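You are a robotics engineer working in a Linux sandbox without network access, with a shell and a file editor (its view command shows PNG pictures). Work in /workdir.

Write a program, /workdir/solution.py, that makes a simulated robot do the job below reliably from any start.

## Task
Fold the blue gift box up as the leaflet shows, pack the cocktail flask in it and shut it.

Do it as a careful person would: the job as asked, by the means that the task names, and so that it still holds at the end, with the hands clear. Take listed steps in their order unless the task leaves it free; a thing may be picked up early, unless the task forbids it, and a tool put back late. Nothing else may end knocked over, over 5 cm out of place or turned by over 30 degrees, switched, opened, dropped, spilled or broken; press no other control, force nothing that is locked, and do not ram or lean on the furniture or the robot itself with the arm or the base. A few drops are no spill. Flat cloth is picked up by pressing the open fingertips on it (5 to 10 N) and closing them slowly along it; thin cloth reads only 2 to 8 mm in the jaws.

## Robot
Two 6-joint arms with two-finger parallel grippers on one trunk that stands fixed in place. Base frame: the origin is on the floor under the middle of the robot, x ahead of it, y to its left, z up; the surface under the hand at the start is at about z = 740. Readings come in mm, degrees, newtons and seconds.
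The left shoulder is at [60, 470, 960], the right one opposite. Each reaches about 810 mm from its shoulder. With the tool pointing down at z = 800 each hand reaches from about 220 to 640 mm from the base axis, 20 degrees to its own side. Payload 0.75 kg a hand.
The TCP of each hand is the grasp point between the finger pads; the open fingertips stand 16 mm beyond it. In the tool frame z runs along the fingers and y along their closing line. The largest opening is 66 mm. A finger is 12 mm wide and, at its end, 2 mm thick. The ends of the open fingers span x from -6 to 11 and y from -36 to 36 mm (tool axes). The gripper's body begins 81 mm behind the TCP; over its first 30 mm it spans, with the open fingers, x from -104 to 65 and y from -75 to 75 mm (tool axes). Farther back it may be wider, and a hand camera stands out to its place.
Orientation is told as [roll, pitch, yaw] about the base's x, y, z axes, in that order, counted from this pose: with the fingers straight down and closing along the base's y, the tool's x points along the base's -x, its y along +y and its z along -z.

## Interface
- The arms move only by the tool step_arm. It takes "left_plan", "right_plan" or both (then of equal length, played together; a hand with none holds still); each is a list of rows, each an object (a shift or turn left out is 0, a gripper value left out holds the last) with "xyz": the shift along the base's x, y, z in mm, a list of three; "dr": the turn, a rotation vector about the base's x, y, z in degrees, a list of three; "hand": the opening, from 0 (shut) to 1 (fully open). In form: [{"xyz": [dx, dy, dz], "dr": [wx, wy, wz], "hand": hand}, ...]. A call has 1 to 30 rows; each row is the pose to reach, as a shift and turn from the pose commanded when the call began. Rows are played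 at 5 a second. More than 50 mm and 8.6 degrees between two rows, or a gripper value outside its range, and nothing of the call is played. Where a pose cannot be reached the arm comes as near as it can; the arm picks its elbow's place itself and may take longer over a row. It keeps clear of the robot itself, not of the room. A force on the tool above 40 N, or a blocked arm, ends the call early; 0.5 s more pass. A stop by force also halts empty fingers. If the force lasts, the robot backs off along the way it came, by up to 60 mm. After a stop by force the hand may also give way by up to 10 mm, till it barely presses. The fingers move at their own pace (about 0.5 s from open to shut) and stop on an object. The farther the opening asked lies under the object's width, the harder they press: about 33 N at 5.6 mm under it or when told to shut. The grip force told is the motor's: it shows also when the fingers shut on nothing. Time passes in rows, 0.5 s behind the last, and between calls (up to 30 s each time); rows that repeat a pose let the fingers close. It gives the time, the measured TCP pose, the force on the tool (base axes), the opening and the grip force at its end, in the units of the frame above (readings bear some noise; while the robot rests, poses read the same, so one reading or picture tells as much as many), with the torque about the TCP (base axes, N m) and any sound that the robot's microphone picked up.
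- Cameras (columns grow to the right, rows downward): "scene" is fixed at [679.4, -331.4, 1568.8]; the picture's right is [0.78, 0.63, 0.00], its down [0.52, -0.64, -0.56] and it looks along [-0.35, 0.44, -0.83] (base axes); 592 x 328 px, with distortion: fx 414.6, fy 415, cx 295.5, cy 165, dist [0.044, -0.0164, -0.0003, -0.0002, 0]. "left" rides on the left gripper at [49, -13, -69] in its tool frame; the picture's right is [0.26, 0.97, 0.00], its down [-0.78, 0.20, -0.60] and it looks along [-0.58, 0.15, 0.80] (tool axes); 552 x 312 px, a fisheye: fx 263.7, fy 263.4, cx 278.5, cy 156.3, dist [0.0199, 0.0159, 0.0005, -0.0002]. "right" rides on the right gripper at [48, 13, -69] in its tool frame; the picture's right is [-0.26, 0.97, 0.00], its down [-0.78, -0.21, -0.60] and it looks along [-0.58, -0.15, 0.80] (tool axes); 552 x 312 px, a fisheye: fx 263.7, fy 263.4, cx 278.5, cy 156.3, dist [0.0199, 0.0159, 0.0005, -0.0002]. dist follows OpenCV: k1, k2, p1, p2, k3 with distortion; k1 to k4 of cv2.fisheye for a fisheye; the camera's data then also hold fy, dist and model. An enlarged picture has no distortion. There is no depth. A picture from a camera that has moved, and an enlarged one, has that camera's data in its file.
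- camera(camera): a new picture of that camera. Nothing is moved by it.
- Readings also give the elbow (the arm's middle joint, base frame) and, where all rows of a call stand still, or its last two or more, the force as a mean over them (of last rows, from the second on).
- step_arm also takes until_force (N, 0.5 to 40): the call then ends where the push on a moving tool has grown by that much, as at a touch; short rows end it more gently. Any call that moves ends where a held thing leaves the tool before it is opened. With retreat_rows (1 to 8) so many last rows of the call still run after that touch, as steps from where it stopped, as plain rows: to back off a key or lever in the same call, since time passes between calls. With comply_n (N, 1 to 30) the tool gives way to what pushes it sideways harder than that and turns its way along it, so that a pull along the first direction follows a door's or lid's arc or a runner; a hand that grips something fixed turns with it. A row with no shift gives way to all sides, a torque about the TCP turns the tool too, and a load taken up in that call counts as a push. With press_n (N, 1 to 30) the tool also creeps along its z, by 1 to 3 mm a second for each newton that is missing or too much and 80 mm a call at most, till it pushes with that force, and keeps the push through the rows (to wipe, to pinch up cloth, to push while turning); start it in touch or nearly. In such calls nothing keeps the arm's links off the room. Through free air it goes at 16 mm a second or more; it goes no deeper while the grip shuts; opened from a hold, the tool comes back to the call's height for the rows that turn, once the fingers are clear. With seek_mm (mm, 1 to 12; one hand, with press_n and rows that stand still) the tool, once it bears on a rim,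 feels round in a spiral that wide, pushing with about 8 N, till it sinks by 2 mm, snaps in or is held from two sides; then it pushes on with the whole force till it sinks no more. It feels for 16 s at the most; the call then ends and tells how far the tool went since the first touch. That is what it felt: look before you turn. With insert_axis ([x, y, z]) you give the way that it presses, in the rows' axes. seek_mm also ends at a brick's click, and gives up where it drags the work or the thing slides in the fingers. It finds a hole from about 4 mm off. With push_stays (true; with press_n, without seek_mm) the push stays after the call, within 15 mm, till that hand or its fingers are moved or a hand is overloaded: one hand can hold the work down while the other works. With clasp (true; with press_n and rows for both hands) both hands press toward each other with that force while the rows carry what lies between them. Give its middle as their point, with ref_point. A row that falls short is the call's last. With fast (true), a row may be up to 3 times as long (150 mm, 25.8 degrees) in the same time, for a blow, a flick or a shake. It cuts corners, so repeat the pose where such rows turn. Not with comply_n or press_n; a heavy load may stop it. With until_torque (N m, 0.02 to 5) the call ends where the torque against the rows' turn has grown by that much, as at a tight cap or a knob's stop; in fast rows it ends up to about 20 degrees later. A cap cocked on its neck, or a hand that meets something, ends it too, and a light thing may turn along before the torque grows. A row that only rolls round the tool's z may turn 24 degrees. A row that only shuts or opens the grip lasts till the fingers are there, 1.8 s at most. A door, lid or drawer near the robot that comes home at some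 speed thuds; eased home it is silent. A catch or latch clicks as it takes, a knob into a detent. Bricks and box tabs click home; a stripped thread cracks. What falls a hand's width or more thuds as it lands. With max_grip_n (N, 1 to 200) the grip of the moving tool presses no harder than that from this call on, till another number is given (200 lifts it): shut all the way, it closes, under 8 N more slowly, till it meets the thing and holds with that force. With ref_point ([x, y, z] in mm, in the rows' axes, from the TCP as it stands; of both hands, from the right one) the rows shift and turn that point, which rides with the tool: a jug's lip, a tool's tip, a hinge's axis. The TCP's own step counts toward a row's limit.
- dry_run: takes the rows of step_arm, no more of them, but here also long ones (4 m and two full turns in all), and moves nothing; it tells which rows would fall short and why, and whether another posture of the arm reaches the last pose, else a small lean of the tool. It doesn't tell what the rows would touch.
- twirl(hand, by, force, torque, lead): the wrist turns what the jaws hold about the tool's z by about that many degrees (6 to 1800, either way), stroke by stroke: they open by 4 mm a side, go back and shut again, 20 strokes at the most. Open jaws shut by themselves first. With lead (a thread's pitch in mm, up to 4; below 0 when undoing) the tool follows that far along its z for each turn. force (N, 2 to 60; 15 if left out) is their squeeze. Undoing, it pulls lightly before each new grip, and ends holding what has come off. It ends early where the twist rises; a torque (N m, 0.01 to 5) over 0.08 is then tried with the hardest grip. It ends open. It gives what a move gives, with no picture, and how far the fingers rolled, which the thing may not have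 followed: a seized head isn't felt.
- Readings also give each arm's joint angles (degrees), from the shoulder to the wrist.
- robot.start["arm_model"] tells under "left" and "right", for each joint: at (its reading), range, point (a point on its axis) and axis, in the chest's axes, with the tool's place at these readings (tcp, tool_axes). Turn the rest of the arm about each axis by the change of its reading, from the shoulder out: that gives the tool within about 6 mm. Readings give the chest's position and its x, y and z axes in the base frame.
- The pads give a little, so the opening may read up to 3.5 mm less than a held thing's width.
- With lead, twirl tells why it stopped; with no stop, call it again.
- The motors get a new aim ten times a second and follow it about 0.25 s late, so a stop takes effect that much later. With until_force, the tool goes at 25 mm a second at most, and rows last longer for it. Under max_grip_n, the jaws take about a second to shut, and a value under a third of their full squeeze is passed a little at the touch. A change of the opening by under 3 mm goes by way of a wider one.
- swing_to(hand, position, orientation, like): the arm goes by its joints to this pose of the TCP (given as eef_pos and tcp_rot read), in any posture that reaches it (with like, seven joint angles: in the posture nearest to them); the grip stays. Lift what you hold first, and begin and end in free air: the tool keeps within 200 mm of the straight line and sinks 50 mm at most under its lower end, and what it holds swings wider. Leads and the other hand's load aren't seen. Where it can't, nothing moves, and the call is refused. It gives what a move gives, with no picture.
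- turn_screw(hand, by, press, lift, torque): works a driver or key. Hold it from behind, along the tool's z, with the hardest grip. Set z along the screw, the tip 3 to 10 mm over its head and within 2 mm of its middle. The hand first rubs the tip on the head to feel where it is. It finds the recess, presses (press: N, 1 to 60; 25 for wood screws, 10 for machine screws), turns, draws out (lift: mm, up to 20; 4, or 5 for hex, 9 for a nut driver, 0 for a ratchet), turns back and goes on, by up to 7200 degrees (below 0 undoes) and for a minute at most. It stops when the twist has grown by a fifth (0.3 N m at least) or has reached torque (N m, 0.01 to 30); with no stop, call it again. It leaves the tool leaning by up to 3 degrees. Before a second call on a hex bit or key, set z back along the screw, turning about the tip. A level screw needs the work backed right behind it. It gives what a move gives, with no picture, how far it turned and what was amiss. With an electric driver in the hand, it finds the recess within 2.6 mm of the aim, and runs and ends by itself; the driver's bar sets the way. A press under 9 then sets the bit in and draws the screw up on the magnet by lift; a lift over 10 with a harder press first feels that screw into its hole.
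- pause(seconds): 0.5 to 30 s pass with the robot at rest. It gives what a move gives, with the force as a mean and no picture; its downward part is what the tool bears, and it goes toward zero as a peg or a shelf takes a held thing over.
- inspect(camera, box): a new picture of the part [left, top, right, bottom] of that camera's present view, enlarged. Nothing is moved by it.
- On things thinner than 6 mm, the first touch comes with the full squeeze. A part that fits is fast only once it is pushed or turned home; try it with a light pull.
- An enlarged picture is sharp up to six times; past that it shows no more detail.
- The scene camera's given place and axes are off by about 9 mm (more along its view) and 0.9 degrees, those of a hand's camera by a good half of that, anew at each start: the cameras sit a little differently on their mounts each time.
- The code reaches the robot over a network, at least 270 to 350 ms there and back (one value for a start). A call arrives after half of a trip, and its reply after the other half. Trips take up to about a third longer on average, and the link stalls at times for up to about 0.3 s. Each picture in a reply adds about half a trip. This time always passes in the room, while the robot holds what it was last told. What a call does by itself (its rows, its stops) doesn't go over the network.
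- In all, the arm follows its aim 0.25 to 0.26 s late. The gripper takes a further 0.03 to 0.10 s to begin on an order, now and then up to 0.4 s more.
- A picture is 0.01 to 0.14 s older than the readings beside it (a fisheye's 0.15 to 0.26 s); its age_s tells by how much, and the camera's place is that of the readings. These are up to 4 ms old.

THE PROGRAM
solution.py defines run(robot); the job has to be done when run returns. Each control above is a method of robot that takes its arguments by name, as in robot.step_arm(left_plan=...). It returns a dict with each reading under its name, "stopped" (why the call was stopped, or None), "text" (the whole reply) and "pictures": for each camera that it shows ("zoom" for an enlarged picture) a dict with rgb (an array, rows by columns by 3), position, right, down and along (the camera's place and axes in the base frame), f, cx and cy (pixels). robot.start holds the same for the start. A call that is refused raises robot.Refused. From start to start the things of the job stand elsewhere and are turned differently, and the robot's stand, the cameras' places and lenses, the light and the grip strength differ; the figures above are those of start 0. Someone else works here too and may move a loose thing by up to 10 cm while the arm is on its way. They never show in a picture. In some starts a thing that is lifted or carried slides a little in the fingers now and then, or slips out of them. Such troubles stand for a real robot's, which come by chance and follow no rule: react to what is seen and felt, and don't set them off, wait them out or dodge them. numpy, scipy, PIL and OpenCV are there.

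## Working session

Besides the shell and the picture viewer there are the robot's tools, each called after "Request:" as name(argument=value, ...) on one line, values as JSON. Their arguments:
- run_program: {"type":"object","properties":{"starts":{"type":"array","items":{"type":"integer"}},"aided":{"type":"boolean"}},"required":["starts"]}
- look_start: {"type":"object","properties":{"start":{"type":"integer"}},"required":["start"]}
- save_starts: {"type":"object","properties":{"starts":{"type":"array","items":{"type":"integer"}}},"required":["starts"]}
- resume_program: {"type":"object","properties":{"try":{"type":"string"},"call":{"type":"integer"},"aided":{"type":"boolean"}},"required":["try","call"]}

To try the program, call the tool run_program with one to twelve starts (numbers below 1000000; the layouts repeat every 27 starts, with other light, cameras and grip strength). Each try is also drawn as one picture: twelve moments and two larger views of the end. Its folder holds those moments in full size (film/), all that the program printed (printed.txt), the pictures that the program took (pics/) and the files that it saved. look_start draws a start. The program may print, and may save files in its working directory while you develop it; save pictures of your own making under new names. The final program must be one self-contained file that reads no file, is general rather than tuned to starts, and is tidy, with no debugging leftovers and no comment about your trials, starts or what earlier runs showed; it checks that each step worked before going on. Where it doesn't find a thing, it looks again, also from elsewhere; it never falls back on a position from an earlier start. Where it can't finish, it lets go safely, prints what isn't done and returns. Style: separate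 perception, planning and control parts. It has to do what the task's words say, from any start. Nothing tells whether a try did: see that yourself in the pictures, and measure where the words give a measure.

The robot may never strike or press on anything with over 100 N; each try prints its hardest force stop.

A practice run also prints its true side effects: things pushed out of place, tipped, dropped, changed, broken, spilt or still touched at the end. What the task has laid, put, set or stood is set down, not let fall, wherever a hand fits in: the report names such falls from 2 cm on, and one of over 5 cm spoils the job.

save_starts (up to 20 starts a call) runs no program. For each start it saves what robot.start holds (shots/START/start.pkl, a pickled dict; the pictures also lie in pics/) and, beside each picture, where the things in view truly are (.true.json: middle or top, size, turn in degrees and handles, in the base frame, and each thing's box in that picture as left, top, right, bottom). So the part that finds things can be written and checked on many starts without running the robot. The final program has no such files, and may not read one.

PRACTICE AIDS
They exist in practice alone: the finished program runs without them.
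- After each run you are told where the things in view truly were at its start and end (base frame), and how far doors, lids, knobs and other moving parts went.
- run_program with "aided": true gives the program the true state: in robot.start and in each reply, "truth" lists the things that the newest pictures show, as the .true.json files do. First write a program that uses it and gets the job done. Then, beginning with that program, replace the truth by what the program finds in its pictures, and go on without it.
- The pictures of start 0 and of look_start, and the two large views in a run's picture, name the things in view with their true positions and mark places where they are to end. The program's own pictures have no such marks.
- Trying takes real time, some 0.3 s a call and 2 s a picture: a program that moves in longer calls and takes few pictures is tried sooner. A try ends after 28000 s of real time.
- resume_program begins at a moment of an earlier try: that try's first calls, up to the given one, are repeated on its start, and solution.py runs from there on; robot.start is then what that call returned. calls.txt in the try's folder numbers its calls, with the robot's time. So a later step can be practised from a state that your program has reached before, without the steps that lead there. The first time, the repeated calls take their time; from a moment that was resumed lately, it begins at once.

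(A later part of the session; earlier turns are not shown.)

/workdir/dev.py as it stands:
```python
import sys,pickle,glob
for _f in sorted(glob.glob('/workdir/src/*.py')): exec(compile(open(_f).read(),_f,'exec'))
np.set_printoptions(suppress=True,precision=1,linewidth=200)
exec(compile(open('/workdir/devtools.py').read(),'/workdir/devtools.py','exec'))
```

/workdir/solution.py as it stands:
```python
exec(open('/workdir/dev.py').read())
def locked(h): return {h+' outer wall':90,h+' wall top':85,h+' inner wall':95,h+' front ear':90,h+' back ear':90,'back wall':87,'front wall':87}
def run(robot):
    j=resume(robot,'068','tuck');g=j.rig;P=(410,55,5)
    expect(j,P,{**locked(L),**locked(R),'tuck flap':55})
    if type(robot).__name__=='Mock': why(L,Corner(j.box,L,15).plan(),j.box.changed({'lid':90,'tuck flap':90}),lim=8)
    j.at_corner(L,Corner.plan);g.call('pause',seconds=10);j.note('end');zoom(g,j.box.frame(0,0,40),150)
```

```bash
cd /workdir && ls && wc -l src/*.py dev.py devtools.py mock.py solution.py
```

```text
__pycache__
dev.py
devtools.py
kin0.py
lib0.py
mock.py
pics
runs
shots
solution.py
src
start0
tmp
vis0.py
  158 src/a_geom.py
  123 src/b1_box.py
  130 src/b2_space.py
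  242 src/c_ctrl.py
  226 src/d_sight.py
  580 src/e_job.py
    4 dev.py
   93 devtools.py
   49 mock.py
    7 solution.py
 1612 total
```

```bash
cd /workdir && cat src/a_geom.py src/b1_box.py src/b2_space.py
```

```text
from functools import lru_cache
from itertools import product

import numpy as np
import cv2
from scipy.ndimage import map_coordinates
from scipy.optimize import least_squares
from scipy.spatial.distance import cdist
from scipy.spatial.transform import Rotation

# ----------------------------------------------------------------------------
# Geometry and kinematics (mm; angles in degrees unless they are joint angles)
# ----------------------------------------------------------------------------
HANDS = ("left", "right")
SIDE = {"left": 1, "right": -1}
OTHER = {"left": "right", "right": "left"}
TABLE_Z = 740.0
UP = np.array([0.0, 0.0, 1.0])
TIP = 16.0
MAX_GAP = 66.0
TOOL_DOWN = np.diag([-1.0, 1.0, -1.0])
FLANGE = np.array([[0.0, 0, 1], [0, 1, 0], [-1, 0, 0]])
JOINT_MIN = np.radians([-175, -104, 2, -175, -105, -175])
JOINT_MAX = np.radians([175, 70, 178, 175, 126, 175])
SAFE_MIN = np.radians([-165, -95, 24, -160, -98, -166])
SAFE_MAX = np.radians([165, 66, 165, 160, 120, 166])
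STRAIGHT_WRIST = np.radians(12)
UPPER_ARM, FOREARM, HAND_LENGTH = (59.55, 0.0, 300.0), 300.0, 199.8 + TIP


def vec(*values):
    return np.array(values, float)


def unit(v):
    v = np.asarray(v, float)
    return v / (np.linalg.norm(v) + 1e-12)


def sind(a):
    return np.sin(np.radians(a))


def cosd(a):
    return np.cos(np.radians(a))


def wrap(a):
    return (a + 180.0) % 360.0 - 180.0


def turn(rotvec):
    return cv2.Rodrigues(np.radians(np.asarray(rotvec, float)))[0]


def turn_of(matrix):
    return Rotation.from_matrix(matrix).as_rotvec(degrees=True)


def rot_x(a):
    c, s = np.cos(a), np.sin(a)
    return np.array([[1, 0, 0], [0, c, -s], [0, s, c]])


def rot_y(a):
    c, s = np.cos(a), np.sin(a)
    return np.array([[c, 0, s], [0, 1, 0], [-s, 0, c]])


def rot_z(a):
    c, s = np.cos(a), np.sin(a)
    return np.array([[c, -s, 0], [s, c, 0], [0, 0, 1]])


def from_rpy(rpy):
    return Rotation.from_euler("xyz", rpy, degrees=True).as_matrix() @ TOOL_DOWN


def to_rpy(axes):
    return Rotation.from_matrix(axes @ TOOL_DOWN).as_euler("xyz", degrees=True)


def tool_axes(z, x=None, y=None):
    """Tool axes with the fingers along z and the x or y axis near the given one."""
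    z = unit(z)
    x = unit(np.cross(y, z)) if x is None else unit(x - z * (z @ x))
    return np.stack([x, np.cross(z, x), z], 1)


def shoulder_of(hand):
    return vec(60.0, 470.0 * SIDE[hand], 960.0)


def chain(hand, q):
    """Elbow, wrist, fingertip, tool axes and the six joint axes."""
    waist = rot_z(q[0])
    upper = waist @ rot_y(q[1])
    fore = upper @ rot_y(q[2] - np.pi / 2)
    pitched = fore @ rot_x(q[3]) @ rot_y(q[4])
    axes = pitched @ rot_x(q[5]) @ FLANGE
    elbow = shoulder_of(hand) + upper @ UPPER_ARM
    wrist = elbow + FOREARM * fore[:, 0]
    joints = np.array([waist[:, 2], upper[:, 1], fore[:, 1], fore[:, 0], pitched[:, 1], pitched[:, 0]])
    return elbow, wrist, wrist + HAND_LENGTH * axes[:, 2], axes, joints


def forward(hand, q):
    """Pose of the point midway between the fingertips."""
    return chain(hand, q)[2:4]


def jacobian(hand, q):
    elbow, wrist, tip, _, joints = chain(hand, q)
    origins = np.array([shoulder_of(hand)] * 2 + [elbow] + [wrist] * 3)
    return np.vstack([np.cross(joints, tip - origins).T, joints.T])


def inverse(hand, tip, axes, near):
    """Joint angles (elbow up) for a fingertip pose, nearest to `near`; None if out of reach."""
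    d = tip - HAND_LENGTH * axes[:, 2] - shoulder_of(hand)
    upper, span = np.linalg.norm(UPPER_ARM), np.linalg.norm(d)
    if not 60.0 < span < upper + FOREARM - 0.5:
        return None
    kink = np.arctan2(UPPER_ARM[0], UPPER_ARM[2])
    q0 = np.arctan2(d[1], d[0])
    q1 = (np.arctan2(np.hypot(d[0], d[1]), d[2]) - kink
          - np.arccos((upper ** 2 + span ** 2 - FOREARM ** 2) / (2 * upper * span)))
    q2 = np.pi + kink - np.arccos((upper ** 2 + FOREARM ** 2 - span ** 2) / (2 * upper * FOREARM))
    m = (rot_z(q0) @ rot_y(q1 + q2 - np.pi / 2)).T @ axes @ FLANGE.T
    options = []
    for s in (1, -1):
        q = vec(q0, q1, q2, np.arctan2(s * m[1, 0], -s * m[2, 0]),
                s * np.arccos(np.clip(m[0, 0], -1, 1)), np.arctan2(s * m[0, 1], s * m[0, 2]))
        options.append(near + (q - near + np.pi) % (2 * np.pi) - np.pi)
    return min(options, key=lambda q: np.abs(q - near).sum())


class Frame:
    """A frame lying on the table: x, y and heading."""

    def __init__(self, x, y, heading):
        self.origin = vec(x, y, TABLE_Z)
        self.heading = float(heading)
        self.axes = rot_z(np.radians(heading))

    def __call__(self, *p):
        return self.origin + self.dir(*p)

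    def dir(self, *p):
        return (np.asarray(p[0], float) if len(p) == 1 else vec(*p)) @ self.axes.T

    def local(self, p):
        return (np.asarray(p) - self.origin) @ self.axes

    def params(self):
        return vec(self.origin[0], self.origin[1], self.heading)


# ----------------------------------------------------------------------------
# The box: panels in the box frame (X towards the lid, Y to the left, z up)
# ----------------------------------------------------------------------------
CARD = 3.0


def rim_of(outline, step, corners=False):
    """Points along an outline in the card's middle plane, and the outward direction at each."""
    sense = np.sign(cv2.contourArea(outline.astype("f4"), oriented=True))
    points, normals = [], []
    for a, b in zip(outline, np.roll(outline, -1, 0)):
        count = int(np.linalg.norm(b - a) / step) + corners
        for f in (np.arange(count) + 0.5 * (not corners)) / max(count, 1):
            points.append(vec(*(a + f * (b - a)), CARD / 2))
            normals.append(sense * unit(vec(b[1] - a[1], a[0] - b[0], 0)))
    return np.array(points), np.array(normals)


class Panel:
    """A flat panel, hinged to its parent along the line through `hinge` across `outward`."""

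    def __init__(self, parent, hinge, outward, length, outline):
        self.parent, self.length = parent, length
        self.hinge, self.outward = vec(*hinge, CARD / 2), vec(*outward, 0)
        self.outline = np.array(outline, float)
        (x0, y0), (x1, y1) = self.outline.min(0), self.outline.max(0)
        grid = np.array([(x, y) for x in np.linspace(x0, x1, int((x1 - x0) / 12) + 2)
                         for y in np.linspace(y0, y1, int((y1 - y0) / 12) + 2)])
        inside = [cv2.pointPolygonTest(self.outline.astype("f4"), tuple(p), True) > -1 for p in grid]
        flat = np.vstack([grid[inside], self.outline])
        self.points = np.c_[flat, np.full(len(flat), CARD / 2)]
        self.ring = rim_of(self.outline, 40.0, corners=True)[0]
        self.rim, self.normals = rim_of(self.outline, 5.0)


def mirrored(half):
    return half + [(x, -y) for x, y in half[::-1] if y]


def make_panels():
    panels = {
        "base": Panel(None, (0, 0), (1, 0), 0, mirrored([(51.5, 88.3), (-51.5, 88.3)])),
        "front wall": Panel("base", (-51.5, 0), (-1, 0), 50.5, mirrored(
            [(-51.5, 85), (-102, 85), (-102, 10.7), (-96.5, 9.2), (-92.7, 5.3), (-91.3, 0)])),
        "back wall": Panel("base", (51.5, 0), (1, 0), 51, mirrored([(51.5, 85), (102.6, 85)])),
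        "lid": Panel("back wall", (102.6, 0), (1, 0), 99.4, mirrored([(102.6, 77.3), (202, 77.3)])),
        "tuck flap": Panel("lid", (202, 0), (1, 0), 44.7, mirrored(
            [(202, 72), (226, 72), (234, 70.7), (240.5, 66.5), (245, 60), (246.7, 52)])),
    }
    ear = [(55, 85), (55, 127.5), (59, 131.5), (84.5, 131.5), (99, 107), (100.5, 85)]
    wing = [(104.8, 77.3), (106, 84), (110, 91), (116, 98.5), (124.5, 105.5), (147.5, 118.5), (181, 118.5),
            (195.5, 77.3)]
    for side, s in SIDE.items():
        def add(name, parent, x, y, length, outline):
            panels[side + " " + name] = Panel(parent, (x, s * y), (0, s), length, [(a, s * b) for a, b in outline])

        add("front ear", "front wall", -72, 85, 46.5, [(-x, y) for x, y in ear])
        add("back ear", "back wall", 72, 85, 46.5, ear)
        add("lid wing", "lid", 164, 77.3, 41.2, wing)
        add("outer wall", "base", 0, 88.3, 51.2, [(53, 88.3), (53, 139.5), (-53, 139.5), (-53, 88.3)])
        add("wall top", side + " outer wall", 0, 139.5, 6.6,
            [(48.7, 139.5), (48.4, 146.1), (-48.4, 146.1), (-48.7, 139.5)])
        add("inner wall", side + " wall top", 0, 146.1, 47.9,
            [(48.4, 146.1), (45.5, 194), (10, 194), (8.5, 196.5), (-8.5, 196.5), (-10, 194), (-45.5, 194),
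             (-48.4, 146.1)])
    return panels


PANELS = make_panels()


def make_panel_map():
    """For each square millimetre of the flat blank, the number of the panel there (from 1)."""
    image = np.zeros((2 * MAP_MIDDLE, 2 * MAP_MIDDLE), np.uint8)
    for number, panel in enumerate(PANELS.values(), 1):
        cv2.fillPoly(image, [np.round(panel.outline + MAP_MIDDLE).astype(np.int32)], number)
    return image


MAP_MIDDLE = 256
PANEL_MAP = make_panel_map()


class Box:
    """Where the box lies and how far each crease is folded (degrees)."""

    def __init__(self, frame, angles=None):
        self.frame = frame
        self.angles = dict.fromkeys(PANELS, 0.0)
        self.angles.update(angles or {})
        self.placements = {"base": (frame.axes, frame.origin)}

    def changed(self, angles=None, frame=None):
        return Box(frame or self.frame, {**self.angles, **(angles or {})})

    def placement(self, name):
        """Rotation and shift that take a panel from the flat blank to where it is."""
        if name not in self.placements:
            panel = PANELS[name]
            axes, origin = self.placement(panel.parent)
            fold = turn(self.angles[name] * vec(panel.outward[1], -panel.outward[0], 0))
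            self.placements[name] = axes @ fold, origin + axes @ (panel.hinge - fold @ panel.hinge)
        return self.placements[name]

    def place(self, name, points):
        axes, origin = self.placement(name)
        return np.asarray(points, float) @ axes.T + origin

    def points(self, names=PANELS):
        return np.vstack([self.place(name, PANELS[name].points) for name in names])

    def first_hit(self, eye, targets):
        """Where the rays from the eye first meet the card, in parts of the way to their targets."""
        nearest = np.full(len(targets), np.inf)
        for number, name in enumerate(PANELS, 1):
            axes, origin = self.placement(name)
            start, rays = (eye - origin) @ axes, (targets - eye) @ axes
            part = (CARD / 2 - start[2]) / np.where(np.abs(rays[:, 2]) < 1e-6, 1e-6, rays[:, 2])
            x, y = np.clip(start[:2] + part[:, None] * rays[:, :2] + MAP_MIDDLE + 0.5, 0, 2 * MAP_MIDDLE - 1).astype(int).T
            nearest = np.where((PANEL_MAP[y, x] == number) & (part > 0), np.minimum(nearest, part), nearest)
        return nearest


# ----------------------------------------------------------------------------
# Free space: the shape of the arms and what they must keep clear of
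# ----------------------------------------------------------------------------
HAND_BLOCKS = [((-20, -76, -118), (30, 76, -94)), ((38, -24, -112), (66, 24, -84)),
               ((-115, -26, -160), (-62, 26, -116)), ((-70, -30, -150), (30, 30, -116)),
               ((-28, -34, -235), (28, 34, -118))]
ROBOT_BLOCKS = [((-400, -700, 855), (182, 700, 915)), ((-400, -150, 0), (120, 150, 855))]
ARM_RADIUS = 34.0
BENT_WRIST = np.radians(25)


def hand_blocks(gap):
    """The hand as blocks in its tool axes, from the point between the fingertips."""
    blocks = list(HAND_BLOCKS)
    for near, far in ((0, 8), (8, 18), (18, 30), (30, 46), (46, 66), (66, 94)):
        inner, outer = gap / 2 + 0.08 * near, gap / 2 + min(2 + 0.42 * far, 26)
        width = min(5.5 + 0.32 * far, 28)
        blocks += [((-width, inner, -far), (width, outer, -near)), ((-width, -outer, -far), (width, -inner, -near))]
    return np.array(blocks, float)


@lru_cache(None)
def hand_points(gap):
    points = []
    for low, high in hand_blocks(gap):
        lines = [np.linspace(a, b, int((b - a) / 30) + 2) for a, b in zip(low, high)]
        points.append(np.stack(np.meshgrid(*lines), -1).reshape(-1, 3))
    return np.vstack(points)


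def block_distance(points, blocks):
    blocks = np.asarray(blocks, float)
    beyond = np.maximum(blocks[:, 0] - points[:, None], points[:, None] - blocks[:, 1])
    return float((np.linalg.norm(np.maximum(beyond, 0), axis=2) + np.minimum(beyond.max(2), 0)).min())


class Shape:
    """The room that an arm takes up at true joint angles q."""

    def __init__(self, hand, q, gap):
        elbow, wrist, self.tip, self.axes, _ = chain(hand, q)
        self.gap = 6 * int(round(gap / 6))
        self.spine = np.linspace(wrist, elbow, 9)
        self.points = self.tip + hand_points(self.gap) @ self.axes.T

    def distance(self, points, limit=60.0):
        """Distance to a cloud of points, up to `limit`."""
        if not len(points):
            return limit
        limit = min(limit, cdist(points, self.spine).min() - ARM_RADIUS)
        local = (points - self.tip) @ self.axes
        near = local[np.all(np.abs(local - (-25, 0, -118)) < vec(90, 76, 118) + max(limit, 0), axis=1)]
        return min(limit, block_distance(near, hand_blocks(self.gap))) if len(near) else limit

    def distance_to_arm(self, other):
        return min(self.distance(other.points), other.distance(self.points),
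                   cdist(self.spine, other.spine).min() - 2 * ARM_RADIUS)

    def distance_to_robot(self):
        return min(block_distance(self.points, ROBOT_BLOCKS), block_distance(self.spine, ROBOT_BLOCKS) - ARM_RADIUS)

    def height(self):
        return self.points[:, 2].min() - TABLE_Z


def posture(hand, tip, axes, bend=1):
    """True joint angles for a pose, the wrist bent down (1) or up (-1), well within all limits; or None."""
    q = inverse(hand, tip, axes, vec(0, 0, 1.5, 0, 1.2, 0))
    if q is None:
        return None
    if q[4] * bend < 0:
        q[3:] = q[3] + np.pi, -q[4], q[5] + np.pi
    q[[3, 5]] = (q[[3, 5]] + np.pi) % (2 * np.pi) - np.pi
    return q if joint_room(q) > 0 else None


def joint_room(q):
    """Degrees to the nearest joint limit or to the straight wrist."""
    return np.degrees(min((q - SAFE_MIN).min(), (SAFE_MAX - q).min(), abs(q[4]) - STRAIGHT_WRIST))


def joint_line(hand, start, end, step=38.0, swivel=7.0):
    """Joint angles from start (left out) to end, a row of the robot apart."""
    if start[4] * end[4] < 0 and np.abs(end - start)[[0, 1, 2, 3, 5]].max() > 1e-9:
        before, after = (start + (end - start) * start[4] / (start[4] - end[4]) for _ in range(2))
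        before[4], after[4] = np.sign(start[4]) * BENT_WRIST, np.sign(end[4]) * BENT_WRIST
        return joint_line(hand, start, before) + joint_line(hand, before, after) + joint_line(hand, after, end)
    poses = [forward(hand, q) for q in np.linspace(start, end, 7)]
    pace = max(max(np.linalg.norm(b[0] - a[0]) / step, np.linalg.norm(turn_of(b[1] @ a[1].T)) / swivel)
               for a, b in zip(poses, poses[1:]))
    count = max(6 * pace, np.degrees(np.abs(end - start).max()) / 12)
    return list(np.linspace(start, end, int(count) + 2)[1:])


def plan_route(hand, start, end, gap, other, things):
    """A way in joint space that keeps clear of the other arm, the robot, the table and the things."""
    def room(q):
        shape = Shape(hand, q, gap)
        return vec(shape.height(), shape.distance_to_robot(), shape.distance_to_arm(other), shape.distance(things))

    def shifted(q, shift):
        tip, axes = forward(hand, q)
        found = posture(hand, tip + shift, axes, np.sign(q[4]))
        return q if found is None or np.abs(found - q).max() > 1.2 else found

    wanted = vec(30, 15, 30, 22)
    ends = [(forward(hand, q)[0], np.minimum(room(q) - 2.0, wanted)) for q in (start, end)]

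    def clear(q):
        tip = forward(hand, q)[0]
        least = np.min([need + 0.1 * max(np.linalg.norm(tip - at) - 30, 0) for at, need in ends] + [wanted], 0)
        return np.all(room(q) >= least)

    homeward = unit((shoulder_of(hand) - forward(hand, end)[0]) * (0, 1, 0))
    routes = [[]] + [[shifted(start, a * UP + b * homeward), shifted(end, a * UP + b * homeward)]
                     for a, b in ((35, 0), (70, 0), (40, 70), (120, 40), (70, 140), (190, 100))]
    rng = np.random.default_rng(0)
    for _ in range(120):
        vias = [shifted(q, rng.uniform((-60, -90, 0), (90, 90, 200)) + 50 * homeward) for q in (start, end)]
        middle = (vias[0] + vias[1]) / 2 + rng.normal(0, 0.25, 6) - vec(0, 0.2, 0, 0, 0, 0)
        middle[4] = np.sign(end[4]) * max(middle[4] * np.sign(end[4]), 1.2 * BENT_WRIST)
        routes.append([vias[0], np.clip(middle, SAFE_MIN, SAFE_MAX), vias[1]])
    for vias in routes:
        stops = [start] + vias + [end]
        line = [q for a, b in zip(stops, stops[1:]) for q in joint_line(hand, a, b)]
        if all(clear(q) for q in line[::3] + line[1::3] + line[2::3]):
            return line
    return None
```

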